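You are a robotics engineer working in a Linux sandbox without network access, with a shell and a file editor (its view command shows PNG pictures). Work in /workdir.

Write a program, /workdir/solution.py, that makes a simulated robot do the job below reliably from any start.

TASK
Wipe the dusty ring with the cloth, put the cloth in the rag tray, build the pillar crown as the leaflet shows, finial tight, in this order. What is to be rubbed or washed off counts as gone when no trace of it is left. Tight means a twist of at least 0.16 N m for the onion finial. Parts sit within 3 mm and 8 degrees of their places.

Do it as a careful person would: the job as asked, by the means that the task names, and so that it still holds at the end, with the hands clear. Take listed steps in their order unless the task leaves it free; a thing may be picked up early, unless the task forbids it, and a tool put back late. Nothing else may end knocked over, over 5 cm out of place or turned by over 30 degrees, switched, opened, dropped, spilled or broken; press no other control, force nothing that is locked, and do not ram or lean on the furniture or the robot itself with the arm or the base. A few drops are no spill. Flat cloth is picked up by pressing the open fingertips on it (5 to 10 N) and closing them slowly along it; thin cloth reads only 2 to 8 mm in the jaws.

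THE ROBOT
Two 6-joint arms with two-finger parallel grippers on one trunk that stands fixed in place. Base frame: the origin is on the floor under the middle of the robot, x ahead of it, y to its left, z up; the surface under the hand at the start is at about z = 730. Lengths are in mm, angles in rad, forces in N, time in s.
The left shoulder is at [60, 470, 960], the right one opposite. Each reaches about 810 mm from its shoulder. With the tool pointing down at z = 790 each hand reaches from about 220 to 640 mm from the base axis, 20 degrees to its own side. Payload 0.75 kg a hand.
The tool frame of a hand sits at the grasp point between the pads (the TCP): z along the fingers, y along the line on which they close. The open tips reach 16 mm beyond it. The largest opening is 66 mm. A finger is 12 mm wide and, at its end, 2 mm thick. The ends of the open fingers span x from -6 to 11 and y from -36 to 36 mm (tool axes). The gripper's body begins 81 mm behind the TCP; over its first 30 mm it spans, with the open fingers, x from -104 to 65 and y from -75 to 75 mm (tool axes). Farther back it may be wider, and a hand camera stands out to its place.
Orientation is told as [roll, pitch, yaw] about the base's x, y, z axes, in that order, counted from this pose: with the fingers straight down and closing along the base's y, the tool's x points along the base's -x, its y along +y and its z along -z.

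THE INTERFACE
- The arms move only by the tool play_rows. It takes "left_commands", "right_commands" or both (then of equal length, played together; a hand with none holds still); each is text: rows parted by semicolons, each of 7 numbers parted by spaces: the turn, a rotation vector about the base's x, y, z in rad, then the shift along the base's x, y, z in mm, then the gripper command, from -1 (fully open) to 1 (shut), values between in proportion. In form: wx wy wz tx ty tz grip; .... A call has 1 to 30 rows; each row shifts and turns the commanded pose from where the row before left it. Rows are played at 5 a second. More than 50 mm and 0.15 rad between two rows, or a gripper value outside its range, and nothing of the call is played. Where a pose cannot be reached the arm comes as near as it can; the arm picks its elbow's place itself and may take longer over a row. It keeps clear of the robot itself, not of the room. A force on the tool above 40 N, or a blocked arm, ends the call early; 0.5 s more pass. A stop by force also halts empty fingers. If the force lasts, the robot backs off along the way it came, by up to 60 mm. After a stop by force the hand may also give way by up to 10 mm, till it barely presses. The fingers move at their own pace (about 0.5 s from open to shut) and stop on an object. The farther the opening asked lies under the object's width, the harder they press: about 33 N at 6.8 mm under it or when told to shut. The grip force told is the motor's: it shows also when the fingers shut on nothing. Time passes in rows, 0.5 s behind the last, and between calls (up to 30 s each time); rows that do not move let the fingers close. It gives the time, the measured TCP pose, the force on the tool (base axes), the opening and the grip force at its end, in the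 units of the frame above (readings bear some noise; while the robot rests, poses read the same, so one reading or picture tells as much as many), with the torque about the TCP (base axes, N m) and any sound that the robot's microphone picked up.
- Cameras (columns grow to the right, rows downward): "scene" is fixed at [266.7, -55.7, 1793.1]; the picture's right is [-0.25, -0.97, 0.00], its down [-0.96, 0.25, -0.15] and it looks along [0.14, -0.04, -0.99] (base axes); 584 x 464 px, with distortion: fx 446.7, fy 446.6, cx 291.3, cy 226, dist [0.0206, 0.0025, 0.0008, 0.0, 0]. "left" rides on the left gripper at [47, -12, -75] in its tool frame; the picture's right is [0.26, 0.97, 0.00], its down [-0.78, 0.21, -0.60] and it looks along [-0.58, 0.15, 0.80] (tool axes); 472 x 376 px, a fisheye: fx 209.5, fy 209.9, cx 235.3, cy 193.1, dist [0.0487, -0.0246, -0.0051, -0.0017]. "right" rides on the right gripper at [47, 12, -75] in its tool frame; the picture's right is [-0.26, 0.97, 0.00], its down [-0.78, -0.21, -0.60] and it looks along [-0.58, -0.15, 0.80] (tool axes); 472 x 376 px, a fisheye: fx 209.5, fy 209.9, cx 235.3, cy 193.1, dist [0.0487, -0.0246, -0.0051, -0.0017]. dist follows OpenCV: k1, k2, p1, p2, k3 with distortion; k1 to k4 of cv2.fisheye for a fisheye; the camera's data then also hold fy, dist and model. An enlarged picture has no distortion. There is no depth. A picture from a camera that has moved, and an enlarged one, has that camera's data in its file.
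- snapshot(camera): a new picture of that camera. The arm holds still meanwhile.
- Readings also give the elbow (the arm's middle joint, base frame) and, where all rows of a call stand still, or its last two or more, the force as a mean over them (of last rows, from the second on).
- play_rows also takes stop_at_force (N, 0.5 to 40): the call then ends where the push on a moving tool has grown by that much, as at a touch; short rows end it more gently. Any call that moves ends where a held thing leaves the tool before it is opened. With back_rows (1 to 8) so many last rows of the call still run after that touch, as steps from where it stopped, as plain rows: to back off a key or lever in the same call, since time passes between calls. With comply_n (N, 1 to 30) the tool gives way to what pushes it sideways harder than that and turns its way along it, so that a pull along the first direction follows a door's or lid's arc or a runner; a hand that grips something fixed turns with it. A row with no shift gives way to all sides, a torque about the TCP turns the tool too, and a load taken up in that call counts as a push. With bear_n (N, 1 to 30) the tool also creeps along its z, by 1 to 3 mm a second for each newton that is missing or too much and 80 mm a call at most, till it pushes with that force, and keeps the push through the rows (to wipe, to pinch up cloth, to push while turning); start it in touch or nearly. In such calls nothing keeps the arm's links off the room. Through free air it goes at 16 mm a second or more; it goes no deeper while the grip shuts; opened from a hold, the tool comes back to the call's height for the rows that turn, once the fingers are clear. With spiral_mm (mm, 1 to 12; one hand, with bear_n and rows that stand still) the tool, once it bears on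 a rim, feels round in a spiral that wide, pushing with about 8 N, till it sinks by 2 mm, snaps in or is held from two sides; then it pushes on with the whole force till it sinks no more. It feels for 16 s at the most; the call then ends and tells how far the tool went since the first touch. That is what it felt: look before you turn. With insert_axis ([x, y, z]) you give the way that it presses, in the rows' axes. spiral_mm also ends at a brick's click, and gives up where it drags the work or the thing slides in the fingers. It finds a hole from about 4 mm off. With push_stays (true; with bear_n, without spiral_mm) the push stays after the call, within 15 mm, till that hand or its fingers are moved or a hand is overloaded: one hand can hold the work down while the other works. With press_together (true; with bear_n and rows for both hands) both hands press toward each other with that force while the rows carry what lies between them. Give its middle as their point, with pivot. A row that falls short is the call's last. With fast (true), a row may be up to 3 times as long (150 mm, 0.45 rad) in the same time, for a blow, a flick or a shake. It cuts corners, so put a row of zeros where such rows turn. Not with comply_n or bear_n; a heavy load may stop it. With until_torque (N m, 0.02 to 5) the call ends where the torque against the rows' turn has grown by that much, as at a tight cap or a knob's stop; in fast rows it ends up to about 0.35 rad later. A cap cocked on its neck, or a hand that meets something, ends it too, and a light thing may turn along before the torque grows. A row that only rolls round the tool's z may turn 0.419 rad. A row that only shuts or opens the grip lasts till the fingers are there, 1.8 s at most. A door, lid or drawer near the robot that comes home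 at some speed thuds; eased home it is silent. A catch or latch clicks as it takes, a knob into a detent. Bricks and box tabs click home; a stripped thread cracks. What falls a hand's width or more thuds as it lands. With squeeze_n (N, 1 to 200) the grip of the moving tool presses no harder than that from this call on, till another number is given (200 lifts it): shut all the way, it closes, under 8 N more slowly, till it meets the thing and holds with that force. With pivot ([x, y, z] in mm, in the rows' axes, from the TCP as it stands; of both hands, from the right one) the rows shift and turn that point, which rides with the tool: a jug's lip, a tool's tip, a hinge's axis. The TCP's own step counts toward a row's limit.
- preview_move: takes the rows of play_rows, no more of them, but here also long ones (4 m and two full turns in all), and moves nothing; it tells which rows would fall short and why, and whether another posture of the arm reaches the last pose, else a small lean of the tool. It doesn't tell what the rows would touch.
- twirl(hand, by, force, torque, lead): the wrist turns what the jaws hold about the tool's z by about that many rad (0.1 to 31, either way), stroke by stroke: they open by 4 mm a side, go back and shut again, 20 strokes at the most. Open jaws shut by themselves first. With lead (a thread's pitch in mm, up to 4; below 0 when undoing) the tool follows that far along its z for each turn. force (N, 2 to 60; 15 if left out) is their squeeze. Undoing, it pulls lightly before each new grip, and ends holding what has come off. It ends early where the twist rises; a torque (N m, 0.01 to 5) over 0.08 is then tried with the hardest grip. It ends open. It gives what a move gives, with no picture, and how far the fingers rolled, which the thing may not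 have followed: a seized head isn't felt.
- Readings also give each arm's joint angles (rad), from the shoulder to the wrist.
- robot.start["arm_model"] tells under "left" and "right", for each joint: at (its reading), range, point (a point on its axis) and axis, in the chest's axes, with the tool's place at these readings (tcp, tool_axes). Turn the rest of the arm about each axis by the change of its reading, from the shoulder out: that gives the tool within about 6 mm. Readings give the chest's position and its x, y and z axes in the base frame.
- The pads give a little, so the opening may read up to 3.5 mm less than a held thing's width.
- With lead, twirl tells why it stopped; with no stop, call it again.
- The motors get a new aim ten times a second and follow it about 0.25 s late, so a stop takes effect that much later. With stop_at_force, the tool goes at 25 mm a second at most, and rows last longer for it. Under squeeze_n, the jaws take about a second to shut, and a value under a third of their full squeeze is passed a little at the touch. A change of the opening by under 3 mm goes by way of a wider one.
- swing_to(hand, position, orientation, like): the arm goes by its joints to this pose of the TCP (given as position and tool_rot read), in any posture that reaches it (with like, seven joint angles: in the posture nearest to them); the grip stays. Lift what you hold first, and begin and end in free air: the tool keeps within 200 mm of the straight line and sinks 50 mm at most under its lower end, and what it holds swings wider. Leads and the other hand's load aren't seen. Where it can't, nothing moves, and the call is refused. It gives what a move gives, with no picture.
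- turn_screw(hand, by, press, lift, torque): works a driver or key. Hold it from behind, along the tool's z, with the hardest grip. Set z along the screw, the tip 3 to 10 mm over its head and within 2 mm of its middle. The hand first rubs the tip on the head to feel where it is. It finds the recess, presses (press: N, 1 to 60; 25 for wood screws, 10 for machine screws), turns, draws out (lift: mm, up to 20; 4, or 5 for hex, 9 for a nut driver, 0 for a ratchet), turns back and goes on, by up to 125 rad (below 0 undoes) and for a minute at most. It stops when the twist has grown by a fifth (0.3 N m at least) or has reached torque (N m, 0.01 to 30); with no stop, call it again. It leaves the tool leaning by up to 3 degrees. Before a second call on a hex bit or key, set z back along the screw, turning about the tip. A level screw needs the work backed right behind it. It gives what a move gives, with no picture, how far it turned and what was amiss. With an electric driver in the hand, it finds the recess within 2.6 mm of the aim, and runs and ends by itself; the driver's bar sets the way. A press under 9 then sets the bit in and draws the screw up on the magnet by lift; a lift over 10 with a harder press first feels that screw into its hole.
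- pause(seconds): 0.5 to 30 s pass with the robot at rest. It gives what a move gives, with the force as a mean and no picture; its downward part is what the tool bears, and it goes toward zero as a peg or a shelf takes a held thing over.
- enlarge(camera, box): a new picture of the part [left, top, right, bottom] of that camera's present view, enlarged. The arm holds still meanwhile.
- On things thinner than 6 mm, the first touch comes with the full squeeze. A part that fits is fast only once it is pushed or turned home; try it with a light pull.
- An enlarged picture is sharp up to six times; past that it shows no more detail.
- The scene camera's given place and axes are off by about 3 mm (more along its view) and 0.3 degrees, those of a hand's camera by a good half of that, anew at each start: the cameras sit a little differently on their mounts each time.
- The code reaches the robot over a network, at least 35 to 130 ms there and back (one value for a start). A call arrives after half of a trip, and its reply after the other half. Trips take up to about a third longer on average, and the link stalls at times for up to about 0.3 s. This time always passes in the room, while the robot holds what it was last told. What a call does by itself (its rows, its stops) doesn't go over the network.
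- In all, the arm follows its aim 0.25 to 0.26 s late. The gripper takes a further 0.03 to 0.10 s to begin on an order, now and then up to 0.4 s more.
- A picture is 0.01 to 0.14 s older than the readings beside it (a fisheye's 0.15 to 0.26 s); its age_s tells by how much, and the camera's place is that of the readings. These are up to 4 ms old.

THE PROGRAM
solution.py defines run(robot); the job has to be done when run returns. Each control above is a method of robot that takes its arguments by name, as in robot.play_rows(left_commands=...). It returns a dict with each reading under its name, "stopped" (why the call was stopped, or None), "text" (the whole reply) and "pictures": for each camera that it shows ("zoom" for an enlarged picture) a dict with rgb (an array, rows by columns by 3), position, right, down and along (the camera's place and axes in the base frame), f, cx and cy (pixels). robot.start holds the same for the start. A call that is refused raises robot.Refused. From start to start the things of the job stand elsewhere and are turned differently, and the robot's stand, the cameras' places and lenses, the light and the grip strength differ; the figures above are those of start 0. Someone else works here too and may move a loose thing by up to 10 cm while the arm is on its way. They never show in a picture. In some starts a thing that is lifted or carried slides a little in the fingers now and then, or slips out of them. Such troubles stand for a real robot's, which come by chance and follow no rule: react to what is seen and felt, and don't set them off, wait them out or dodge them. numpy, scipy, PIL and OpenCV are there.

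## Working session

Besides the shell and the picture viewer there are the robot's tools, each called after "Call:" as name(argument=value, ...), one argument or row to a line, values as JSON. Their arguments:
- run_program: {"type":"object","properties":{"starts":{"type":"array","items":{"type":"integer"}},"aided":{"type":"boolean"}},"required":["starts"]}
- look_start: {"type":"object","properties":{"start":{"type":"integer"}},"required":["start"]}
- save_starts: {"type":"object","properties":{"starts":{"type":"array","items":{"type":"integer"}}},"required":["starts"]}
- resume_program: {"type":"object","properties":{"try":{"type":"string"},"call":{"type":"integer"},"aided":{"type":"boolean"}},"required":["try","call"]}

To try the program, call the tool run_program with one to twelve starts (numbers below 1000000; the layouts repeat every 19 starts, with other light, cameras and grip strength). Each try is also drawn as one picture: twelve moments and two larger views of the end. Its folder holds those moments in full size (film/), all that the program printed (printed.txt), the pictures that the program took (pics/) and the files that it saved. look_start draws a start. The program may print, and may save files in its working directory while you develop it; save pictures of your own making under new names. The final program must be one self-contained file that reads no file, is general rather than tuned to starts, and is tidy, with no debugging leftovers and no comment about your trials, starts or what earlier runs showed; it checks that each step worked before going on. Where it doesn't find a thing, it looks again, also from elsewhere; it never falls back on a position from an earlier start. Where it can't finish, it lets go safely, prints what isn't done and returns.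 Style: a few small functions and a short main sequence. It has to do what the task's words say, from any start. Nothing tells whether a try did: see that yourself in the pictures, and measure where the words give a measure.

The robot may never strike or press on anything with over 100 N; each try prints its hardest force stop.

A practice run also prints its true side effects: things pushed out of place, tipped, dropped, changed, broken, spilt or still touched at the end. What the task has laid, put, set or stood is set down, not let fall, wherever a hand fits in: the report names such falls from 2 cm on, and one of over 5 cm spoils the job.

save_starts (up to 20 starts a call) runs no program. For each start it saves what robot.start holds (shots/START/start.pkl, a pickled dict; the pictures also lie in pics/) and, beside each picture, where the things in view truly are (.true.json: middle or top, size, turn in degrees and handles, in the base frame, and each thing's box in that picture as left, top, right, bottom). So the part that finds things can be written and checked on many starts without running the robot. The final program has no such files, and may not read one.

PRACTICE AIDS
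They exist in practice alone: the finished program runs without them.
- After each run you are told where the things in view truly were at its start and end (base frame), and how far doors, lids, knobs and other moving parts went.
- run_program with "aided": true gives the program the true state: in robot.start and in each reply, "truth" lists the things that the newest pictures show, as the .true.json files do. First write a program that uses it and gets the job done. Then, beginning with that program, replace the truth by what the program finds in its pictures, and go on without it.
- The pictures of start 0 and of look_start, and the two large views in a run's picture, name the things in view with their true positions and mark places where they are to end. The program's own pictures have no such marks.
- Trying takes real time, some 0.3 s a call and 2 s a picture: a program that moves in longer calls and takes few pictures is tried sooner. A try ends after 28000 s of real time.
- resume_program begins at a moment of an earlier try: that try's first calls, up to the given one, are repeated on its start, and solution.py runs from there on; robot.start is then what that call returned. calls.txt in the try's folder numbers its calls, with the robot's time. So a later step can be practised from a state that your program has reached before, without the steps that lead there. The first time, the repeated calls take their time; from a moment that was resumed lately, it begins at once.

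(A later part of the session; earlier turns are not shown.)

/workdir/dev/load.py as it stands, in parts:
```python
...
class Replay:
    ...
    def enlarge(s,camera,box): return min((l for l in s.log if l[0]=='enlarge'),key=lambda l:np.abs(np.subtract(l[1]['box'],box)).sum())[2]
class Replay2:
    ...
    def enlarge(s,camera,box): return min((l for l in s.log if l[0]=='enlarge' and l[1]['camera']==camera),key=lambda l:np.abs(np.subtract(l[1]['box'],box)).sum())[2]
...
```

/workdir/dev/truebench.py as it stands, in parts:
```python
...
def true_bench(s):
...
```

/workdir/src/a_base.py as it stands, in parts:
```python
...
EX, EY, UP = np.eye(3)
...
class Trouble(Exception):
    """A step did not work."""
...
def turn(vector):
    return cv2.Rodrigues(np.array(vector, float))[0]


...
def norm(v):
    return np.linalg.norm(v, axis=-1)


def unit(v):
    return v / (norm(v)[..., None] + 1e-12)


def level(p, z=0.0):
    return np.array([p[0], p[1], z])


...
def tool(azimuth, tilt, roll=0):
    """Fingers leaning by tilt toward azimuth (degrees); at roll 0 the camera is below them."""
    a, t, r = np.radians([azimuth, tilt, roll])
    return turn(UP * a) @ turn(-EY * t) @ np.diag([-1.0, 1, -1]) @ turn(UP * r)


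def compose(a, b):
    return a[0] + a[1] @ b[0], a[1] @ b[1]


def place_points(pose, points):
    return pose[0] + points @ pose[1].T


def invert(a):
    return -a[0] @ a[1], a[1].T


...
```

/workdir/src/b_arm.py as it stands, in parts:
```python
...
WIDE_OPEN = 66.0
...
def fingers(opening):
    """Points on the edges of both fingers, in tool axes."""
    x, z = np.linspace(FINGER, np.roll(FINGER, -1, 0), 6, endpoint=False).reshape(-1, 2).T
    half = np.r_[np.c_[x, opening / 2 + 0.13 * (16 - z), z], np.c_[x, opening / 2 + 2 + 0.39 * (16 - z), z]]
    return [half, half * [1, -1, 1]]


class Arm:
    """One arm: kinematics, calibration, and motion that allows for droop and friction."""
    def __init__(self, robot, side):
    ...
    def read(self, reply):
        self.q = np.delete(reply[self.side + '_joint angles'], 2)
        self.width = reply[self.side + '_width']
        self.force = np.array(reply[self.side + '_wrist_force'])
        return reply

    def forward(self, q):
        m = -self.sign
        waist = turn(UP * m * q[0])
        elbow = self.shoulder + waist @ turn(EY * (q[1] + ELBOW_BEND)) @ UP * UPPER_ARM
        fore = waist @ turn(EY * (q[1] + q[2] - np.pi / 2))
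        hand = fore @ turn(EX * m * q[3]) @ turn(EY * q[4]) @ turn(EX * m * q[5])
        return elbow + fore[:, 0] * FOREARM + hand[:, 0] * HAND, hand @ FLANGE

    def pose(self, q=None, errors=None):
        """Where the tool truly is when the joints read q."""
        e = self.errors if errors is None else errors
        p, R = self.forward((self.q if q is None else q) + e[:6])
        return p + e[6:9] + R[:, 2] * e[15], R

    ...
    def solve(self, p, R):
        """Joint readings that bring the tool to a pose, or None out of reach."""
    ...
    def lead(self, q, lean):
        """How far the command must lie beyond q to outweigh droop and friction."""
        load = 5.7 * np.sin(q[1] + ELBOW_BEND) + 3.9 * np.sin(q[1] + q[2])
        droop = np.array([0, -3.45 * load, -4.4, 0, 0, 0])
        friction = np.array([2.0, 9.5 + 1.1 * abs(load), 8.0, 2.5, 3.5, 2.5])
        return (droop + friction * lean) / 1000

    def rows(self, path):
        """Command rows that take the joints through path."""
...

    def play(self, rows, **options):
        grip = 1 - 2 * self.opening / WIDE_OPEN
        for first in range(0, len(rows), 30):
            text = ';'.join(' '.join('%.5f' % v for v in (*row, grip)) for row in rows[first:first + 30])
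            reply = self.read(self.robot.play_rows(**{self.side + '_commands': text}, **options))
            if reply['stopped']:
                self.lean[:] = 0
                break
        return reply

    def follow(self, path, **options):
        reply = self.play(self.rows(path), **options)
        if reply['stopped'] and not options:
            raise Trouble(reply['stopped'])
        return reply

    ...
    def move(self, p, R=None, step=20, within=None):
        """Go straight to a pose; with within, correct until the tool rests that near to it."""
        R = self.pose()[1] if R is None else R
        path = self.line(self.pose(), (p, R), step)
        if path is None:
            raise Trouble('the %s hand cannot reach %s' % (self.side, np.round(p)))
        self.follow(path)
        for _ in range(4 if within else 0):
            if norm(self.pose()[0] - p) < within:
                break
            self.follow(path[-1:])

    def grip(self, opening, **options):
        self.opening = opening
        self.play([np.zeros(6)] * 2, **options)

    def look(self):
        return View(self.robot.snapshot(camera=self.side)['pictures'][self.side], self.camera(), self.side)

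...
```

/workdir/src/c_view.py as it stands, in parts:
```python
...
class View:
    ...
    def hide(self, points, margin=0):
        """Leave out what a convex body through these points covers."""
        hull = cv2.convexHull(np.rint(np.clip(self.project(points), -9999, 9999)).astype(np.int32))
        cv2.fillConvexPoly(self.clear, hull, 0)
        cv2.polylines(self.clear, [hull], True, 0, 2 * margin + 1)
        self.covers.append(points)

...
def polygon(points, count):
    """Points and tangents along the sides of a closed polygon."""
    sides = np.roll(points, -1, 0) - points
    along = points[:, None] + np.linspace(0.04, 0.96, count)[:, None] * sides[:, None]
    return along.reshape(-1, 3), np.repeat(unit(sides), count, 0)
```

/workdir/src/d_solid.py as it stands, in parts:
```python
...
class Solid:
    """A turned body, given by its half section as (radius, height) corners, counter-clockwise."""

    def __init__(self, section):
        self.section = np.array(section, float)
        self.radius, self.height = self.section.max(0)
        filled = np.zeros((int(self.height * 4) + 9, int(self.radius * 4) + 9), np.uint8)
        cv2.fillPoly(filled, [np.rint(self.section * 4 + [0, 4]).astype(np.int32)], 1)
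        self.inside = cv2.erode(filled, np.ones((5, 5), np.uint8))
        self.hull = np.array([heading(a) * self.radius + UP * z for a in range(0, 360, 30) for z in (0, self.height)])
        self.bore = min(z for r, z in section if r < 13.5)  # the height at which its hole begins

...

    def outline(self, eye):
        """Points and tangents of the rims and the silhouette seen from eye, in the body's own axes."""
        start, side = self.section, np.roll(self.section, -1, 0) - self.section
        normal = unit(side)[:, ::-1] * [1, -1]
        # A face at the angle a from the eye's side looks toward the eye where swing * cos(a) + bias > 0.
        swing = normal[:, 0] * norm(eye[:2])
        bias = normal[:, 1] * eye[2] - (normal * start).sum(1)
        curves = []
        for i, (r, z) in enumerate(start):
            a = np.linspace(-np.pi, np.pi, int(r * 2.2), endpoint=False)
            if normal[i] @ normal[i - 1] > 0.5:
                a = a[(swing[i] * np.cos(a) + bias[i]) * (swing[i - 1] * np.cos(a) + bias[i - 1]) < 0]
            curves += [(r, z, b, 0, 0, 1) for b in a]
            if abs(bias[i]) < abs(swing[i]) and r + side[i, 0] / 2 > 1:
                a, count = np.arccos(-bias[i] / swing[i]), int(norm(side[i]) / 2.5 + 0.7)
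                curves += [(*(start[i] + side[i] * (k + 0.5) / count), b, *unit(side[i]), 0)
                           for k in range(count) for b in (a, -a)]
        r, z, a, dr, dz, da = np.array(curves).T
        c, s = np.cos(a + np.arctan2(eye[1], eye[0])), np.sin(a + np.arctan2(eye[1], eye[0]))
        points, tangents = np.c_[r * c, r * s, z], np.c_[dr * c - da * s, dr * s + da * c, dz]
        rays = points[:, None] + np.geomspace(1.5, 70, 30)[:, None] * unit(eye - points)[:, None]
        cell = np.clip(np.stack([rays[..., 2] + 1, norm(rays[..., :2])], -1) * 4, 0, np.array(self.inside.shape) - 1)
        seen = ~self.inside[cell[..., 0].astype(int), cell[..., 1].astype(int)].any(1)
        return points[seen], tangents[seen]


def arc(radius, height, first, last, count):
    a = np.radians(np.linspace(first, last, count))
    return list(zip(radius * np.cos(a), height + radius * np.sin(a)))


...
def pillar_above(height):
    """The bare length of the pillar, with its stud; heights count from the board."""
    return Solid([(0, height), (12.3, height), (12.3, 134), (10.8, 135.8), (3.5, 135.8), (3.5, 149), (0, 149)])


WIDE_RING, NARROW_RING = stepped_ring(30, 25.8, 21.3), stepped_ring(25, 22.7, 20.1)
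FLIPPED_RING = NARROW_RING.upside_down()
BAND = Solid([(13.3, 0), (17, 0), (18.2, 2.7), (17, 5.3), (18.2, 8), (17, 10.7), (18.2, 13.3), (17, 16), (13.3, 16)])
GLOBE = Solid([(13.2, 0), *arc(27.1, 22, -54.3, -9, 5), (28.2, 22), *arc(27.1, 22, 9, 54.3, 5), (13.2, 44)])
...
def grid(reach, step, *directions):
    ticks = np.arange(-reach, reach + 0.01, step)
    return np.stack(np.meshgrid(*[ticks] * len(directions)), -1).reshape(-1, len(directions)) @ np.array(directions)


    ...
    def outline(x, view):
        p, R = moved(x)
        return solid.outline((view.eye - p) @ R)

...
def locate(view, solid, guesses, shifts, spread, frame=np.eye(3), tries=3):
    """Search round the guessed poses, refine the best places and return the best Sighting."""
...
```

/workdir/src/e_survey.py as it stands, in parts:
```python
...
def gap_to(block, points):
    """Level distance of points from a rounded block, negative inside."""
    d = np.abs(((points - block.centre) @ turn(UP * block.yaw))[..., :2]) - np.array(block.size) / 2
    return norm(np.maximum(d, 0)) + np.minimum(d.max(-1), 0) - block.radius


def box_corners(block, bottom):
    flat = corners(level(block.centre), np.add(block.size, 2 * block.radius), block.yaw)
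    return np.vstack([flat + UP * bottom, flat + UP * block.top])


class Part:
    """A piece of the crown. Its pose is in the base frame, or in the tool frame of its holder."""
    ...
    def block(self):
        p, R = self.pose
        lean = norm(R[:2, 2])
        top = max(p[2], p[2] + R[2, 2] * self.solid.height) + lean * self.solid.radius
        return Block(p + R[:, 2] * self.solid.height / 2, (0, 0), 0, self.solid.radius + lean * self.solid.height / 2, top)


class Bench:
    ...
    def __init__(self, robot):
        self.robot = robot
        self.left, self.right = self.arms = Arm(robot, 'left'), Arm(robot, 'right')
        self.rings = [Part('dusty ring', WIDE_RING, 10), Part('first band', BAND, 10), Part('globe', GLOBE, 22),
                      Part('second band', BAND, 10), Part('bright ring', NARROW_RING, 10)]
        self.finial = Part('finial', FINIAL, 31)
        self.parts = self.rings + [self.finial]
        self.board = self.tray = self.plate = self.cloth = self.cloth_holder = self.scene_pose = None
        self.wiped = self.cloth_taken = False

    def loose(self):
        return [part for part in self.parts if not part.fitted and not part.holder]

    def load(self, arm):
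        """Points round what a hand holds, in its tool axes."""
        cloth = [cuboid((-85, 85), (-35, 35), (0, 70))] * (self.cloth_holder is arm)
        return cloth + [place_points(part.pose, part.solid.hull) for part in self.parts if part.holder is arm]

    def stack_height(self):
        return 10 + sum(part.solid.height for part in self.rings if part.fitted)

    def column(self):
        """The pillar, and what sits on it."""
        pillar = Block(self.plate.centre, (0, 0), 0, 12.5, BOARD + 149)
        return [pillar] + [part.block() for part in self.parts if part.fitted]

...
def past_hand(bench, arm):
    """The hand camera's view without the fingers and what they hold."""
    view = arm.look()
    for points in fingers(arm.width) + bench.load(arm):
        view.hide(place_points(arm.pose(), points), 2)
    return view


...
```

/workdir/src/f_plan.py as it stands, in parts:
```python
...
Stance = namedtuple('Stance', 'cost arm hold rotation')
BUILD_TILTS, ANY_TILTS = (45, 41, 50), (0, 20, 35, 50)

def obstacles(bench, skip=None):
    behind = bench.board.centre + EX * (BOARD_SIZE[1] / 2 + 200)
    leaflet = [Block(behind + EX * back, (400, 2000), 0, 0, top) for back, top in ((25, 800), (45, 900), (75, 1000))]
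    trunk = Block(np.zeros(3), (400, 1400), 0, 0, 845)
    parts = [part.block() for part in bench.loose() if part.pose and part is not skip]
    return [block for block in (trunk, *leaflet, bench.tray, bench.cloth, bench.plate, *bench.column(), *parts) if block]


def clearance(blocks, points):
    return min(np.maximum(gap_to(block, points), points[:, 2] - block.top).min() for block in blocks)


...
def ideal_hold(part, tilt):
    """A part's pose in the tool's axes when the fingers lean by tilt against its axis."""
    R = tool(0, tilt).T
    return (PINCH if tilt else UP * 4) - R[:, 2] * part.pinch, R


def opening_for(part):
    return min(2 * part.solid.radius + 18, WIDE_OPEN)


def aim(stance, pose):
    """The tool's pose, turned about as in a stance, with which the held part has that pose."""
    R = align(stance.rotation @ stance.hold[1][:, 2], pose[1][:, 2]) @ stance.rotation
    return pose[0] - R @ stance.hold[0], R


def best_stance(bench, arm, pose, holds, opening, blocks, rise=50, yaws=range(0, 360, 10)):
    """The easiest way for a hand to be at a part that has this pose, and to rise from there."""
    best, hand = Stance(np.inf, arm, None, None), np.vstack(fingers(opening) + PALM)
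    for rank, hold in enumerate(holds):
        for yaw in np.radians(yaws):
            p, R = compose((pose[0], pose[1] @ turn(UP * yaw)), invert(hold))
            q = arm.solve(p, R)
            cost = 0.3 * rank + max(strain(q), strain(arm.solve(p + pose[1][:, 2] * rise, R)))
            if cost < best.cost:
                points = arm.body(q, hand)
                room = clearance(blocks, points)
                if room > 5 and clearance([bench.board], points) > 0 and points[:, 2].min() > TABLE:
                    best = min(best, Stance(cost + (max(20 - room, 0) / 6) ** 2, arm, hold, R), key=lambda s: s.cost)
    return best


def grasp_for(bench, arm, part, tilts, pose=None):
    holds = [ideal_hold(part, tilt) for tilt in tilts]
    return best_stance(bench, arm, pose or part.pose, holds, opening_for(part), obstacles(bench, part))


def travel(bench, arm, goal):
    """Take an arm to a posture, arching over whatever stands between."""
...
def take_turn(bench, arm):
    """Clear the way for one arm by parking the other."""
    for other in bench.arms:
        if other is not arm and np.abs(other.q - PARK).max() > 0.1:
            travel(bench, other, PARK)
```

```bash
cd /workdir && python3 - <<'E'
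import re
def sub(f,a,b,c=1):
    s=open(f).read(); assert a in s,(f,a); open(f,'w').write(s.replace(a,b,c))
sub('src/b_arm.py',"""        self.q = np.delete(reply[self.side + '_joint angles'], 2)
""","""        q = np.delete(reply[self.side + '_joint angles'], 2)
        p, *nearby = (self.forward(q + d)[0] for d in np.eye(4, 6, -1) / 1000)
        self.q = q + np.linalg.solve((nearby - p).T, reply[self.side + '_position'] - p) @ np.eye(3, 6) / 1000
""")
sub('src/b_arm.py',"abs(load), 8.0, 2.5","abs(load), 5.5, 2.5")
sub('src/b_arm.py',"""        self.follow(path)
        for _ in range(4 if within else 0):
            if norm(self.pose()[0] - p) < within:
                break
            self.follow(path[-1:])

    def grip(self, opening, **options):
        self.opening = opening
        self.play([np.zeros(6)] * 2, **options)
""","""        self.follow(path + path[-1:] * 2)
        for _ in range(3 if within else 0):
            if norm((self.pose()[0] - p) * [1, 1, 0.4]) < within:
                break
            self.follow([self.q + (path[-1] - self.q) * share for share in (0.3, 0.5, 0.7, 0.7)])

    def rest(self, count, **options):
        return self.play([np.zeros(6)] * count, **options)

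    def grip(self, opening):
        self.opening = opening
        self.rest(2)

    def press(self, force, direction, **options):
        \"\"\"Creep on until the tool bears with that force.\"\"\"
        self.lean[:] = 0
        return self.rest(5, bear_n=force, insert_axis=[float(v) for v in direction], **options)
""")
sub('src/d_solid.py',"np.geomspace(1.5, 70, 30)","np.r_[1.5:20:0.5, 20:70:1]")
sub('src/d_solid.py',"np.ones((5, 5), np.uint8))","np.ones((4, 4), np.uint8))")
sub('src/d_solid.py',"if normal[i] @ normal[i - 1] > 0.5:","if normal[i] @ normal[i - 1] > self.crease:")
sub('src/d_solid.py',"""    def __init__(self, section):
        self.section = np.array(section, float)
""","""    def __init__(self, section, crease=0.5):
        self.section, self.crease = np.array(section, float), crease
""")
sub('src/d_solid.py',"(3.5, 149), (0, 149)])","(3.5, 149), (0, 149)], 0.9)")
E
python3 - <<'E'
exec(open('/workdir/dev/load.py').read())
import time
r=Replay('runs/025_start190')
for i,(n,k,o) in enumerate(r.log):
    if n!='play_rows': print(i,n,k,end='; ')
t=time.time()
for _ in range(20): WIDE_RING.outline(np.array([60,0,90.]))
print((time.time()-t)/20)
A=Arm(r,'left'); o=r.log[40][2]
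for n,k,o in r.log[30:40]:
    if n=='play_rows': A.read(o); print(A.q-np.delete(o['left_joint angles'],2),A.forward(A.q)[0]-o['left_position'])
print(o.keys())
E
cat runs/025_start190/log.txt | sed -n 1,60p
```

```text
2 snapshot {'camera': 'left'}; 4 snapshot {'camera': 'left'}; 6 snapshot {'camera': 'left'}; 8 snapshot {'camera': 'left'}; 10 snapshot {'camera': 'left'}; 12 snapshot {'camera': 'left'}; 15 snapshot {'camera': 'right'}; 17 snapshot {'camera': 'right'}; 19 snapshot {'camera': 'right'}; 21 snapshot {'camera': 'right'}; 23 snapshot {'camera': 'right'}; 25 snapshot {'camera': 'right'}; 29 snapshot {'camera': 'left'}; 30 snapshot {'camera': 'right'}; 31 enlarge {'camera': 'left', 'box': [107, 91, 216, 201]}; 32 enlarge {'camera': 'left', 'box': [32, 106, 83, 172]}; 33 enlarge {'camera': 'left', 'box': [125, 30, 226, 129]}; 34 enlarge {'camera': 'right', 'box': [362, 101, 419, 172]}; 35 enlarge {'camera': 'left', 'box': [226, 91, 328, 185]}; 36 enlarge {'camera': 'right', 'box': [227, 10, 333, 111]}; 37 enlarge {'camera': 'left', 'box': [106, 0, 208, 90]}; 38 enlarge {'camera': 'left', 'box': [33, 129, 85, 191]}; 39 enlarge {'camera': 'right', 'box': [386, 125, 437, 187]}; 40 enlarge {'camera': 'right', 'box': [391, 96, 440, 162]}; 43 snapshot {'camera': 'left'}; 50 snapshot {'camera': 'left'}; 52 snapshot {'camera': 'left'}; 58 snapshot {'camera': 'left'}; 61 snapshot {'camera': 'left'}; 72 snapshot {'camera': 'left'}; 77 snapshot {'camera': 'left'}; 79 snapshot {'camera': 'left'}; 85 snapshot {'camera': 'left'}; 91 snapshot {'camera': 'left'}; 100 snapshot {'camera': 'left'}; 109 snapshot {'camera': 'left'}; 111 snapshot {'camera': 'left'}; 117 snapshot {'camera': 'left'}; 123 snapshot {'camera': 'left'}; 0.007209491729736328
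dict_keys(['stopped', 'text', '3.65 times; it has an f, cx and cy of its own', 'pictures'])
   1     5 calibrate left
  14    37 calibrate right
  27    67 survey
  41    76 pick dusty ring cost 2.2 left tilt 45 az -100
  44   106   fit r30h24 q0.51 [404.4  50.  740.5] moved [-0.1 -2.6  0.5] lean [-0.4 -0.2]
  47   109   move l [404.8  54.4 798.1] err [-0.2  0.5 -0.2] calls 3 F [ 8.7 -9.6 -8.6] w 65.9
  48   111   move l [405.   54.5 760.1] err [0.5 0.3 1. ] calls 1 F [-9.3  8.   6.9] w 65.9
  50   114   move l [406.2  54.4 786.4] err [-1.4  2.  -6.1] calls 1 F [  9.5  -8.9 -10.8] w 59.2
  51   114   fit r30h24 q0.40 [404.4  52.7 761.3] moved [1.7 0.5 1.9] lean [-0.2 -1.9]
  51   114 thread dusty ring
  53   120   fit r30h24 q0.28 [573.6  36.2 909.4] moved [-0.3  0.2 -0.2] lean [ 0.4 -0.8]
  53   120   fit r12h149 q0.27 [567.5  35.  738.3] moved [-7.  -1.  -3.7] lean [-0.1 -0.2]
  58   125   move l [563.2  34.8 898.3] err [ 1.4 -1.1  2.4] calls 5 F [-7.2 12.   2.2] w 59.2
  59   125   fit r30h24 q0.29 [569.5  33.1 881.7] moved [ 0.7 -0.1 -0. ] lean [-2.   1.1]
  59   125   fit r12h149 q0.37 [567.2  34.7 738.3] moved [-0.3 -0.2 -0. ] lean [-0.1 -0.3]
  61   127   move l [562.8  34.1 898.5] err [-0.4 -0.1 -0. ] calls 2 F [-13.4  17.8   0. ] w 59.2
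  62   127   fit r30h24 q0.26 [566.9  33.8 878.9] moved [ 0.4 -0.1 -0.4] lean [ 0.3 -0.2]
  62   127   fit r12h149 q0.36 [567.6  35.7 738.3] moved [ 0.4  0.9 -0. ] lean [-0.1 -0.2]
  67   132   move l [562.8  35.2 898.9] err [-0.1  1.6 -0.5] calls 5 F [ 3.5 -4.5  3.4] w 59.2
  68   134   move l [562.8  35.4 859.9] err [-0.2 -0.9  3.8] calls 1 F [0.2 0.7 4.4] w 59.2
  69   138   move l [563.   35.8 769.4] err [ 1.5 -0.6  3.8] calls 1 F [-14.7  16.8   9.8] w 59.2
  71   140   move l [564.9  32.7 812.3] err [-2.6  2.3 -8.5] calls 1 F [ 13.  -17.1 -10.6] w 66.2
  71   140 pick first band cost 2.6 left tilt 40 az -89
  73   147   fit r18h16 q0.42 [362.  -65.9 741.4] moved [-1.7  2.9 -0.7] lean [ 0.9 -0.3]
  74   148   move l [362.8 -62.2 791.3] err [ 0.1 -0.5 -0.3] calls 1 F [ 3.2 -2.5  3.6] w 54.0
  75   150   move l [362.3 -62.  761.3] err [ 0.7 -1.   0.4] calls 1 F [-8.4 11.3  7.9] w 54.0
  77   152   move l [363.2 -63.3 786.2] err [-1.2  1.7 -4.1] calls 1 F [ 10.2 -12.9  -9.7] w 35.3
  78   152   fit r18h16 q0.38 [362.1 -65.3 762.5] moved [ 1.3 -1.4  0.1] lean [ 0.3 -0.4]
  78   152 thread first band
  80   156   fit r18h16 q0.39 [568.9  36.1 910.3] moved [ 0.3 -0.5 -0.4] lean [-0.1  0.1]
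  80   156   fit r12h149 q0.37 [568.4  34.6 738.7] moved [ 0.8 -1.1 -3.3] lean [-0. -0.]
  85   161   move l [565.8  38.4 899.8] err [-0.9 -0.6  1.9] calls 5 F [-1.2  2.9 -7.2] w 35.3
  86   161   fit r18h16 q0.36 [567.6  33.7 881.6] moved [ 0.2 -0.2 -0. ] lean [-0.2  0.4]
  86   161   fit r12h149 q0.45 [569.5  33.2 741.1] moved [ 1.1 -1.4  2.4] lean [-0.2 -0. ]
  91   165   move l [566.3  37.1 902.2] err [-0.9 -1.   0.8] calls 5 F [ 7.1 -7.2 -6.2] w 35.3
  92   165   fit r18h16 q0.37 [567.9  32.3 883.1] moved [-0.3  0.2  0.1] lean [0.  0.1]
  92   165   fit r12h149 q0.44 [569.1  34.4 741.1] moved [-0.4  1.2 -0.1] lean [-0.3 -0. ]
  95   168   move l [565.9  38.  902. ] err [ 0.1 -0.1  0. ] calls 3 F [ 19.5 -14.4  -3.7] w 35.3
  96   170   move l [566.  38. 885.] err [-0.4  0.2  2.7] calls 1 F [ 1.7 -1.5  6. ] w 35.3
  97   173   move l [566.4  38.1 796.5] err [ 0.5 -0.5  1.4] calls 1 F [-19.   15.1   8.4] w 35.3
  99   175   move l [569.6  35.7 831.8] err [-2.1  3.1 -6.5] calls 1 F [ 2.8 -1.8 -7.8] w 54.1
  99   175 pick globe cost 1.7 left tilt 44 az -129
 101   181   fit r28h44 q0.44 [468.1 284.3 740. ] moved [-0.3 -2.  -2.3] lean [ 0.2 -1.2]
 105   185   move l [471.4 285.9 829.6] err [-0.1  0.4 -0.1] calls 4 F [18.7 -3.2 -6.4] w 65.8
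 107   188   move l [471.2 287.1 771.6] err [ 0.4 -0.6 -0.4] calls 2 F [-17.    2.4   4.8] w 65.8
 109   190   move l [471.2 286.5 795.4] err [-2.7  0.7 -4.5] calls 1 F [16.2 -3.9 -9.3] w 52.2
 110   190   fit r28h44 q0.38 [466.5 284.6 764.3] moved [ 1.3 -0.4  3.7] lean [-0.8 -0.5]
 110   190 thread globe
 112   195   fit r28h44 q0.42 [565.7  33.3 908.6] moved [-0.3 -0.2 -0.4] lean [ 2.1 -0.4]
 112   195   fit r12h149 q0.37 [567.4  35.  739.8] moved [-1.7  0.6 -2.2] lean [ 0. -0.]
 117   200   move l [565.2  38.3 907.6] err [-0.4 -1.1  2.7] calls 5 F [ 3.3 -1.6  4.3] w 52.2
 118   200   fit r28h44 q0.40 [567.   33.7 883.6] moved [-0.1  0.   0.1] lean [-0.2  0.6]
 118   200   fit r12h149 q0.46 [569.3  33.9 743.5] moved [ 1.8 -1.1  3.8] lean [-0. -0.]
 123   205   move l [567.   37.1 911.3] err [-0.   0.9 -2.1] calls 5 F [ 17.1 -11.1  -2.2] w 52.2
 124   205   fit r28h44 q0.40 [569.   34.7 882.4] moved [-0.1  0.  -0. ] lean [ 0.2 -0.1]
 124   205   fit r12h149 q0.45 [567.7  34.7 743.1] moved [-1.5  0.8 -0.4] lean [-0.  -0.1]
 129   209   move l [565.4  37.8 910.8] err [0.6 0.6 1.6] calls 5 F [ 2.  -1.9 -8.6] w 52.2
 130   211   move l [565.4  37.9 893.8] err [1.3 0.7 8.8] calls 1 F [ 2.  -1.3  6.8] w 52.4
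 130   211   TROUBLE the globe does not go down the pillar
 130   211 end; real 289 s
```

```bash
cd /workdir && python3 - <<'E'
def sub(f,a,b,c=1):
    s=open(f).read(); assert a in s,(f,a); open(f,'w').write(s.replace(a,b,c))
sub('src/e_survey.py',"return 10 + sum(","return 12 + sum(")
sub('src/e_survey.py',"self.wiped = self.cloth_taken = False","self.wiped = self.cloth_taken = self.stowed = False")
sub('src/f_plan.py',"""def best_stance(bench, arm, pose, holds, opening, blocks, rise=50, yaws=range(0, 360, 10)):
    \"\"\"The easiest way for a hand to be at a part that has this pose, and to rise from there.\"\"\"""",
"""def best_stance(bench, arm, pose, holds, opening, blocks, shift=UP * 50, yaws=range(0, 360, 10)):
    \"\"\"The easiest way for a hand to be at a part that has this pose, and to go on by shift.\"\"\"""")
sub('src/f_plan.py',"arm.solve(p + pose[1][:, 2] * rise, R)","arm.solve(p + shift, R)")
sub('src/f_plan.py',"""                room = clearance(blocks, points)
""","""                room = clearance(blocks, np.vstack([points, points + shift / 2, points + shift]))
""")
sub('src/f_plan.py',"""def obstacles(bench, skip=None):
""","""def obstacles(bench, skip=None, pillar=True):
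""")
sub('src/f_plan.py',"""    return [block for block in (trunk, *leaflet, bench.tray, bench.cloth, bench.plate, *bench.column(), *parts) if block]
""","""    built = [bench.plate, *bench.column()] * pillar
    return [block for block in (trunk, *leaflet, bench.tray, bench.cloth, *built, *parts) if block]
""")
sub('src/f_plan.py',"key=lambda s: s.cost)","key=cost_of)")
sub('src/f_plan.py',"""def obstacles(""","""def cost_of(plan):
    return plan[0]


def obstacles(""")
E
cat > src/g_handle.py <<'E'
# ---------------------------------------------------------------- picking and placing

def upright(place, z=BOARD):
    return level(place, z), np.eye(3)


def above(pose, height):
    return pose[0] + UP * height, pose[1]


def sight(view, name, solid, pose, reach, lean=0.01):
    """The exact pose of something that is expected within reach of a pose."""
    guesses = [above(pose, dz) for dz in (0, -3, 3)[:1 + 2 * (reach > 5)]]
    found = locate(view, solid, guesses, grid(reach, 0.7, EX, EY), [2, 2, 2, lean, lean, lean])
    if found.quality < 0.2:
        raise Trouble('the %s is not where it was' % name)
    return found.pose


def check_hold(part, view, reach=6):
    """See how a part now sits between the fingers."""
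    arm = part.holder
    p, R = compose(arm.pose(), part.pose)
    axes, pinch = arm.pose()[1], p + R[:, 2] * part.pinch
    swings = [turn(axes[:, 1] * a) for a in np.array([0, -0.02, 0.02]) * reach]
    found = locate(view, part.solid, [(pinch + S @ (p - pinch), S @ R) for S in swings],
                   grid(reach, 0.7, axes[:, 0], axes[:, 2]), [2, 1.5, 2, 0.02, 0.1, 0.02], axes)
    if found.quality < 0.2 or arm.width < 25:
        raise Trouble('the %s has slipped' % part.name)
    part.pose = compose(invert(arm.pose()), found.pose)


def close_on(part, arm):
    arm.grip(0)
    if not 1.4 * part.solid.radius < arm.width < 2 * part.solid.radius + 3:
        raise Trouble('the fingers did not close on the %s' % part.name)


def pick(bench, part, stance):
    """Look at a part from above, go down round it, close the fingers and lift it."""
    arm, rise = stance.arm, part.solid.height + 22
    take_turn(bench, arm)
    arm.opening = opening_for(part)
    travel(bench, arm, arm.solve(*aim(stance, above(part.pose, rise))))
    pose = sight(arm.look(), part.name, part.solid, part.pose, 16, 0.01 if part.pose[1][2, 2] > 0.99 else 0.06)
    arm.move(*aim(stance, above(pose, rise - 10)), within=1.5)
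    arm.move(*aim(stance, pose), step=8)
    close_on(part, arm)
    part.pose, part.holder = compose(invert(arm.pose()), pose), arm
    arm.move(arm.pose()[0] + UP * 30, step=10)
    check_hold(part, arm.look())


def let_go(part, pose, rise):
    arm = part.holder
    arm.grip(opening_for(part))
    part.pose, part.holder = pose, None
    arm.move(arm.pose()[0] + UP * rise, step=12)


def set_down(bench, part, place):
    arm, pose = part.holder, upright(place)
    stance = best_stance(bench, arm, pose, [part.pose], opening_for(part), obstacles(bench))
    if stance.hold is None:
        raise Trouble('no room to set the %s down' % part.name)
    take_turn(bench, arm)
    travel(bench, arm, arm.solve(*aim(stance, above(pose, 25))))
    check_hold(part, arm.look())
    arm.move(*aim(stance._replace(hold=part.pose), above(pose, -2)), step=6)
    let_go(part, pose, part.solid.height + 25)


def free_places(bench, part, avoid=()):
    """Places on the board with room for a part."""
    places = bench.board.centre + grid(280, 25, EX, EY)
    room = np.min([gap_to(block, places) for block in [*obstacles(bench, part), *avoid]], 0) - part.solid.radius
    return places[(room > 20) & (gap_to(bench.board, places) < -part.solid.radius - 12)]


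def best_place(bench, part, grasps, tilt, avoid=()):
    """The best of some grasps, and where to set the part down with it for the left hand to pick it up at this tilt."""
    places = [(grasp_for(bench, bench.left, part, [tilt], upright(place)).cost, place) for place in free_places(bench, part, avoid)]
    best = np.inf, None, None
    for later, place in sorted(places, key=cost_of):
        for grasp in grasps:
            if later + grasp.cost < best[0]:
                drop = best_stance(bench, grasp.arm, upright(place), [grasp.hold], opening_for(part), obstacles(bench, part))
                best = min(best, (later + grasp.cost + drop.cost, grasp, place), key=cost_of)
    if best[1] is None:
        raise Trouble('no way to bring the %s to the left hand' % part.name)
    return best[1:]


def relay(bench, part, tilt, avoid=()):
    """Carry a part to where the left hand can pick it up at this tilt."""
    grasps = [grasp_for(bench, arm, part, [lean]) for arm in bench.arms for lean in ANY_TILTS]
    grasp, place = best_place(bench, part, grasps, tilt, avoid)
    pick(bench, part, grasp)
    set_down(bench, part, place)


def fetch(bench, part, tilts):
    """Get a part into the left hand, by way of another place if need be."""
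    if part.holder:
        return
    if grasp_for(bench, bench.left, part, tilts).cost > 9:
        relay(bench, part, tilts[0])
    stance = grasp_for(bench, bench.left, part, tilts)
    if stance.hold is None:
        raise Trouble('no room to grasp the %s' % part.name)
    pick(bench, part, stance)


def present(bench, ring):
    """Hold a ring up in the left hand with its underside toward the right hand; returns its pose."""
    travel(bench, bench.left, bench.left.solve(np.array([380.0, 0, 930]), tool(-90, 90, 180)))
    check_hold(ring, bench.left.look())
    return compose(bench.left.pose(), ring.pose)


def facing(bench, pose, distance):
    """The right hand's pose on the axis of a presented ring, with its fingers across those of the left."""
    axis = pose[1][:, 2]
    across = unit(np.cross(axis, bench.left.pose()[1][:, 1]))
    return pose[0] - axis * distance, np.array([np.cross(across, axis), across, axis]).T


def flip(bench, ring):
    """Turn a ring over by passing it to the right hand, which sets it down."""
    left, right = bench.arms
    fetch(bench, ring, BUILD_TILTS)
    pose = present(bench, ring)
    right.opening = WIDE_OPEN
    travel(bench, right, right.solve(*facing(bench, pose, 90)))
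    right.move(*facing(bench, pose, 45))
    found = locate(right.look(), ring.solid, [(pose[0] + pose[1][:, 2] * d, pose[1]) for d in (0, -4, 4, -8, 8)],
                   grid(14, 0.8, *pose[1].T[:2]), [3, 3, 3, 0.03, 0.03, 0.03])
    if found.quality < 0.2:
        raise Trouble('the right hand does not see the %s' % ring.name)
    right.move(*facing(bench, found.pose, 25), within=1.5)
    right.move(*facing(bench, found.pose, 2), step=8)
    close_on(ring, right)
    underside = np.array([0, 0, ring.solid.height]), turn(EX * np.pi)
    ring.pose, ring.holder = compose(invert(right.pose()), compose(found.pose, underside)), right
    ring.solid, ring.pinch = FLIPPED_RING, 20
    left.grip(WIDE_OPEN)
    left.move(left.pose()[0] - left.pose()[1][:, 2] * 70, step=12)
    check_hold(ring, right.look())
    set_down(bench, ring, best_place(bench, ring, [Stance(0, right, ring.pose, None)], BUILD_TILTS[0])[1])


E
cat > src/h_build.py <<'E'
# ---------------------------------------------------------------- building

PILLAR_TOP, STUD_TOP = 136, 149
BUILD_REACH, SCREW_REACH = 680, 525  # from the left shoulder to the pillar


def sight_pillar(bench, view, reach):
    """Note where the pillar stands; returns the pose of its foot."""
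    foot = sight(view, 'pillar', pillar_above(bench.stack_height()), upright(bench.plate.centre), reach, 0.003)
    bench.plate = bench.plate._replace(centre=level(foot[0]))
    return foot


def plan_slide(bench, reach):
    """The best stance at the pillar, the shift that brings it within reach, and the ground that the plate sweeps."""
    plate, best = bench.plate, (np.inf, None, None, None)
    holds = [ideal_hold(Part('pillar', GLOBE, 74), tilt) for tilt in (58, 68)]
    shifts = grid(300, 12, EX, EY)
    distance = norm(level(plate.centre + shifts - bench.left.shoulder))
    for shift in shifts[(distance < reach - 5) & (distance > reach - 25)]:
        swept = [plate._replace(centre=plate.centre + shift * t, radius=8) for t in np.linspace(0.1, 1, 10)]
        rims = [polygon(box_corners(block, BOARD)[:4], 6)[0] for block in swept]
        if gap_to(bench.board, rims[-1]).max() > 5 or gap_to(bench.tray, np.array(rims)).min() < 5:
            continue
        blockers = in_the_way(bench, swept)
        effort = norm(shift) / 60 + 5 * len(blockers)
        blocks = [block for block in obstacles(bench, pillar=False) if all(block.centre is not part.pose[0] for part in blockers)]
        for arm in bench.arms if effort < best[0] else ():
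            stance = best_stance(bench, arm, upright(plate.centre), holds, WIDE_OPEN, blocks, shift)
            best = min(best, (effort + stance.cost, stance, shift, swept), key=cost_of)
    if best[1] is None:
        raise Trouble('no way to slide the plate within reach')
    return best[1:]


def in_the_way(bench, swept):
    return [part for part in bench.loose() if min(gap_to(block, part.block().centre) for block in swept) < part.block().radius]


def slide_plate(bench, reach):
    """If the pillar is too far from the left shoulder, take hold of it and slide its plate nearer."""
    while norm(level(bench.plate.centre - bench.left.shoulder)) > reach + 8:
        stance, shift, swept = plan_slide(bench, reach)
        blockers = in_the_way(bench, swept)
        if blockers:
            relay(bench, blockers[0], BUILD_TILTS[0], swept)
            continue
        arm, back = stance.arm, -55 * unit(level(stance.rotation[:, 2]))
        take_turn(bench, arm)
        arm.opening = WIDE_OPEN
        travel(bench, arm, arm.solve(aim(stance, upright(bench.plate.centre))[0] + back + UP * 30, stance.rotation))
        p = aim(stance, upright(sight_stack(bench, arm, 16)[0]))[0]
        arm.move(p + back * 0.7, within=1.5)
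        arm.move(p, step=8)
        arm.grip(0)
        if arm.width < 20:
            raise Trouble('the fingers did not close on the pillar')
        start = arm.pose()[0]
        arm.move(start + shift, step=8)
        shift_plate(bench, level(arm.pose()[0] - start))
        arm.grip(WIDE_OPEN)
        arm.move(arm.pose()[0] + back + UP * 20, step=12)
        sight_stack(bench, arm, 16)


def shift_plate(bench, shift):
    bench.plate = bench.plate._replace(centre=bench.plate.centre + shift)
    for part in bench.parts:
        if part.fitted:
            part.pose = part.pose[0] + shift, part.pose[1]


def stack_solid(bench):
    """The outline of the pillar with all that sits on it, as one solid."""
    section, z = [(0, 12)], 12
    for part in bench.rings:
        if part.fitted:
            section += [(r, z + h) for r, h in part.solid.profile()]
            z += part.solid.height
    return Solid(section + [(12.3, z), (12.3, 134), (10.8, 135.8)] * (z < 134) + [(3.5, 136), (3.5, STUD_TOP), (0, STUD_TOP)], 0.8)


def sight_stack(bench, arm, reach, view=None):
    """Note where the pillar stands; returns the pose of its foot."""
    foot = sight(view or past_hand(bench, arm), 'pillar', stack_solid(bench), upright(bench.plate.centre), reach, 0.003)
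    shift_plate(bench, level(foot[0] - bench.plate.centre))
    return foot


def thread(bench, ring):
    """Lower the held ring over the pillar to its seat."""
    arm, seat = ring.holder, bench.stack_height()
    stance = best_stance(bench, arm, upright(bench.plate.centre, BOARD + seat), [ring.pose], opening_for(ring),
                         obstacles(bench, pillar=False), UP * (STUD_TOP + 15 - seat))
    if stance.hold is None:
        raise Trouble('the pillar is out of reach')
    take_turn(bench, arm)
    travel(bench, arm, arm.solve(*aim(stance, upright(bench.plate.centre, BOARD + STUD_TOP + 18))))
    view = arm.look()
    check_hold(ring, view)
    view.hide(place_points(compose(arm.pose(), ring.pose), ring.solid.hull))
    foot, stance = sight_stack(bench, arm, 14, view), stance._replace(hold=ring.pose)
    entry = PILLAR_TOP - ring.solid.bore
    arm.move(*aim(stance, above(foot, entry + 7)), step=8, within=1.0)
    arm.press(6, -UP, spiral_mm=4)
    height = compose(arm.pose(), ring.pose)[0][2] - foot[0][2]
    if height > max(entry - 12, seat + 5):
        raise Trouble('the %s does not go down the pillar' % ring.name)
    if height > seat + 4:
        arm.move(arm.pose()[0] - UP * (height - seat), step=8)
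    let_go(ring, above(upright(foot[0]), seat), ring.solid.height + 20)
    ring.fitted = True


def screw(bench):
    """Set the held finial on the stud and screw it tight."""
    finial, arm = bench.finial, bench.left
    stance = best_stance(bench, arm, upright(bench.plate.centre, BOARD + PILLAR_TOP), [finial.pose], WIDE_OPEN,
                         obstacles(bench, pillar=False), UP * 35)
    if stance.hold is None:
        raise Trouble('the pillar is out of reach')
    take_turn(bench, arm)
    p, R = aim(stance, upright(bench.plate.centre, BOARD + STUD_TOP + 15))
    travel(bench, arm, arm.solve(p - R[:, 0] * 48, R))
    view = arm.look()
    check_hold(finial, view)
    view.hide(place_points(compose(arm.pose(), finial.pose), finial.solid.hull))
    foot, stance = sight_stack(bench, arm, 14, view), stance._replace(hold=finial.pose)
    arm.move(*aim(stance, above(foot, STUD_TOP + 10)), step=10, within=1.0)
    arm.press(5, -UP, spiral_mm=4)
    for _ in range(3):
        reply = arm.read(bench.robot.twirl(hand=arm.side, by=25, torque=0.22, lead=1.5))
        if reply['stopped']:
            break
    finial.fitted = True
    let_go(finial, above(upright(foot[0]), PILLAR_TOP), 60)


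E
cat > src/i_cloth.py <<'E'
# ---------------------------------------------------------------- the cloth

def check_cloth(arm):
    if not 0.8 < arm.width < 15:
        raise Trouble('the cloth is not in the fingers')


def pick_cloth(bench):
    """Press the open fingertips on the cloth, close them along it and lift it."""
    arm, place = bench.right, bench.cloth.centre
    R = tool(np.degrees(np.arctan2(*(place - arm.shoulder)[1::-1])), 0)
    arm.opening = WIDE_OPEN
    travel(bench, arm, arm.solve(level(place, TABLE + 90), R))
    arm.move(level(place, TABLE + 30), step=12)
    arm.rest(8, bear_n=6)
    arm.play([np.zeros(6)] * 8, np.linspace(WIDE_OPEN, 0, 8), bear_n=6)
    arm.move(arm.pose()[0] + UP * 160, step=25)
    check_cloth(arm)
    bench.cloth, bench.cloth_taken, bench.cloth_holder = None, True, arm


def wipe(bench):
    """Twist the cloth to and fro against the ring, which the left hand holds."""
    ring, left, right = bench.rings[0], *bench.arms
    fetch(bench, ring, BUILD_TILTS)
    pose = present(bench, ring)
    if not bench.cloth_holder:
        pick_cloth(bench)
    travel(bench, right, right.solve(*facing(bench, pose, 130)))
    for batch in range(4):
        view = left.look()
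        view.enlarge(bench.robot, pose[0], 50)
        bench.robot.enlarge(camera='scene', box=[190, 150, 390, 310])
        right.move(*facing(bench, pose, 35), step=15)
        right.rest(8, bear_n=5)
        twist = np.r_[pose[1][:, 2] * 0.4, 0, 0, 0]
        right.play([twist * way for way in [1] * 3 + [-1] * 6 + [1] * 6 + [-1] * 6 + [1] * 6 + [-1] * 3], bear_n=5)
        left.look()
        bench.robot.enlarge(camera='scene', box=[190, 150, 390, 310])
        right.move(*facing(bench, pose, 130), step=25)
        check_cloth(right)
    left.look().enlarge(bench.robot, pose[0], 50)
    bench.wiped = True


def stow_cloth(bench):
    """Lay the cloth along the diagonal of the tray."""
    arm, tray = bench.right, bench.tray
    pose = level(tray.centre, BOARD + 22), turn(UP * tray.yaw)
    holds = [(UP * 16, tool(0, tilt).T) for tilt in (0, 12, 24)]
    blocks = [block for block in obstacles(bench) if block is not tray]
    stance = best_stance(bench, arm, pose, holds, WIDE_OPEN, blocks, UP * 80, range(45, 360, 90))
    if stance.hold is None:
        raise Trouble('the tray is out of reach')
    take_turn(bench, arm)
    travel(bench, arm, arm.solve(*aim(stance, above(pose, 90))))
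    check_cloth(arm)
    arm.move(*aim(stance, pose), step=12)
    arm.grip(WIDE_OPEN)
    arm.move(arm.pose()[0] + UP * 110, step=20)
    bench.cloth_holder, bench.stowed = None, True


E
python3 - <<'E'
def sub(f,a,b,c=1):
    s=open(f).read(); assert a in s,(f,a); open(f,'w').write(s.replace(a,b,c))
sub('/workdir/src/b_arm.py',"""    def play(self, rows, **options):
        grip = 1 - 2 * self.opening / WIDE_OPEN
        for first in range(0, len(rows), 30):
            text = ';'.join(' '.join('%.5f' % v for v in (*row, grip)) for row in rows[first:first + 30])
""","""    def play(self, rows, openings=None, **options):
        openings = [self.opening] * len(rows) if openings is None else openings
        rows, self.opening = np.c_[rows, 1 - 2 * np.array(openings) / WIDE_OPEN], openings[-1]
        for first in range(0, len(rows), 30):
            text = ';'.join(' '.join('%.5f' % v for v in row) for row in rows[first:first + 30])
""")
sub('/workdir/src/d_solid.py',"""    def outline(self, eye):""","""    def profile(self):
        \"\"\"The corners of the outer side, from the bottom up.\"\"\"
        heights = self.section[:, 1]
        first, last = (np.argmax(self.section[:, 0] * (heights == z)) for z in (0, self.height))
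        return np.roll(self.section, -first, 0)[:(last - first) % len(heights) + 1]

    def outline(self, eye):""")
s=open('/workdir/src/h_build.py').read()
i=s.index('def sight_pillar'); j=s.index('def plan_slide')
open('/workdir/src/h_build.py','w').write(s[:i]+s[j:])
E
cat > /tmp/t2.py <<'E'
exec(open('/workdir/dev/truebench.py').read().split("if __name__")[0])
for so in (WIDE_RING,FLIPPED_RING,BAND,GLOBE): print(so.profile().tolist())
for s in range(19):
    b=true_bench(s); t0=time.time(); o=[]
    for reach in (BUILD_REACH,SCREW_REACH):
        if reach==SCREW_REACH:
            for p in b.rings:
                if p is b.rings[4]: p.solid=FLIPPED_RING
                p.pose=upright(b.plate.centre,BOARD+b.stack_height()); p.fitted=True
        if norm(level(b.plate.centre-b.left.shoulder))>reach+8:
            try:
                st,sh,sw=plan_slide(b,reach); o+=[st.arm.side,'%.1f'%st.cost,sh[:2],[p.name for p in in_the_way(b,sw)]]; shift_plate(b,sh)
            except Trouble as e: o+=[e]
        o+=['|']
    print(s,*o,round(time.time()-t0,1))
E
python3 /tmp/t2.py
```

```text
[[30.0, 0.0], [30.0, 12.0], [25.8, 12.0], [25.8, 18.0], [21.3, 18.0], [21.3, 24.0]]
[[20.1, 0.0], [20.1, 6.0], [22.7, 6.0], [22.7, 12.0], [25.0, 12.0], [25.0, 24.0]]
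[[17.0, 0.0], [18.2, 2.7], [17.0, 5.3], [18.2, 8.0], [17.0, 10.7], [18.2, 13.3], [17.0, 16.0]]
[[13.2, 0.0], [15.813966827750788, -0.007463578767950452], [19.827747788613166, 3.526494170538559], [23.06939927450974, 7.779844687442768], [25.412685331336593, 12.586954570890992], [26.766354030128234, 17.760625997409743], [28.2, 22.0], [26.766354030128234, 26.239374002590257], [25.412685331336593, 31.413045429109005], [23.06939927450974, 36.22015531255723], [19.827747788613166, 40.473505829461445], [15.813966827750788, 44.007463578767954]]Traceback (most recent call last):
  File "/tmp/t2.py", line 12, in <module>
    st,sh,sw=plan_slide(b,reach); o+=[st.arm.side,'%.1f'%st.cost,sh[:2],[p.name for p in in_the_way(b,sw)]]; shift_plate(b,sh)
             ~~~~~~~~~~^^^^^^^^^
  File "src/h_build.py", line 12, in plan_slide
    distance = norm(level(plate.centre + shifts - bench.left.shoulder))
                    ~~~~~^^^^^^^^^^^^^^^^^^^^^^^^^^^^^^^^^^^^^^^^^^^^^
  File "src/a_base.py", line 42, in level
    return np.array([p[0], p[1], z])
           ~~~~~~~~^^^^^^^^^^^^^^^^^
ValueError: setting an array element with a sequence. The requested array has an inhomogeneous shape after 1 dimensions. The detected shape was (3,) + inhomogeneous part.
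```

```bash
cd /workdir && cat > dev/sub.py <<'E'
def sub(f,a,b,c=1):
    f='/workdir/'+f; s=open(f).read(); assert a in s,(f,a); open(f,'w').write(s.replace(a,b,c))
E
python3 - <<'E'
exec(open('dev/sub.py').read())
sub('src/a_base.py',"return np.array([p[0], p[1], z])","return np.multiply(p, [1, 1, 0]) + UP * z")
sub('src/d_solid.py',"return list(zip(radius * np.cos(a), height + radius * np.sin(a)))","return list(np.round(np.c_[radius * np.cos(a), height + radius * np.sin(a)], 1))")
E
python3 /tmp/t2.py | tail -20
```

```text
[[15.8, -0.0], [19.8, 3.5], [23.1, 7.8], [25.4, 12.6], [26.8, 17.8], [28.2, 22.0], [26.8, 26.2], [25.4, 31.4], [23.1, 36.2], [19.8, 40.5], [15.8, 44.0]]
0 | left 3.9 [-120.   84.] [] | 1.8
1 | left 3.2 [-24. 216.] [] | 0.6
2 | left 2.6 [-60.  36.] [] | 1.4
3 right 3.9 [-72. 120.] [] | right 2.7 [-156.   72.] [] | 2.2
4 | left 2.5 [-36.  72.] [] | 1.6
5 | left 2.4 [-48.  24.] [] | 1.8
6 | left 3.5 [-96. 108.] [] | 1.2
7 right 3.4 [-12. 108.] [] | left 3.6 [-156.   72.] [] | 1.8
8 | left 2.6 [-48.  84.] [] | 0.9
9 right 3.2 [-48.  60.] ['second band'] | left 3.3 [-12. 228.] [] | 1.1
10 right 2.4 [-60.  36.] [] | left 3.6 [-24. 204.] [] | 1.2
11 right 3.0 [-36.  12.] [] | right 2.6 [-144.   72.] [] | 2.6
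12 | left 3.2 [-72. 132.] [] | 1.3
13 | left 3.0 [-84.  72.] [] | 1.5
14 | | 0.0
15 | left 3.5 [-96.  96.] [] | 1.4
16 right 3.0 [-24.  12.] [] | right 2.8 [-156.   72.] [] | 2.3
17 | left 3.4 [-120.   60.] [] | 1.1
18 | left 2.6 [-60.  48.] [] | 1.4
```

```bash
cd /workdir && head -5 runs/025_start190/calls.txt | cut -c1-200; tail -3 runs/025_start190/calls.txt | cut -c1-200; ls runs/027_start190; head -3 runs/027_start190/calls.txt | cut -c1-200;  tail -5 runs/027_start190/calls.txt | cut -c1-200; cat runs/027_start190/printed.txt | cut -c1-900
```

```text
1 5.4 s play_rows
2 10.2 s play_rows
3 10.5 s snapshot
4 15.3 s play_rows
5 15.4 s snapshot
128 208.4 s play_rows
129 209.2 s play_rows
130 210.9 s play_rows
calls.txt
film
film.png
pics
printed.txt
solution.py
1 5.4 s play_rows
2 10.2 s play_rows
3 10.4 s snapshot
130 210.0 s play_rows
131 211.2 s play_rows
132 223.8 s play_rows
133 223.9 s snapshot
134 224.0 s enlarge
[554.4, 32.2, 897.9] [-8.2, 4.9, -2.2] 211.2
t: 223.8
left_position: [553.2, 31.0, 827.0]
left_tool_rot: [0.148, -0.796, -1.208]
left_wrist_force: [-1.2, 0.7, 4.5]
left_mean force: [0.07, -0.32, 4.7]
left_ft_torque: [0.19, 0.28, -0.25]
left_width: 52.4
left_finger_force: 23.9
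left_joint angles: [0.653, 0.841, 0.0, 1.253, 0.757, 0.367, -1.115]
left_elbow: [266.0, 309.0, 1113.3]
right_position: [264.7, -646.9, 1026.2]
right_tool_rot: [-0.005, -0.057, -0.7]
right_wrist_force: [-0.7, -0.8, -0.7]
right_mean force: [0.56, -0.52, -0.03]
right_ft_torque: [0.02, -0.01, -0.01]
right_width: 0.0
right_finger_force: 19.0
right_joint angles: [-0.709, 
```

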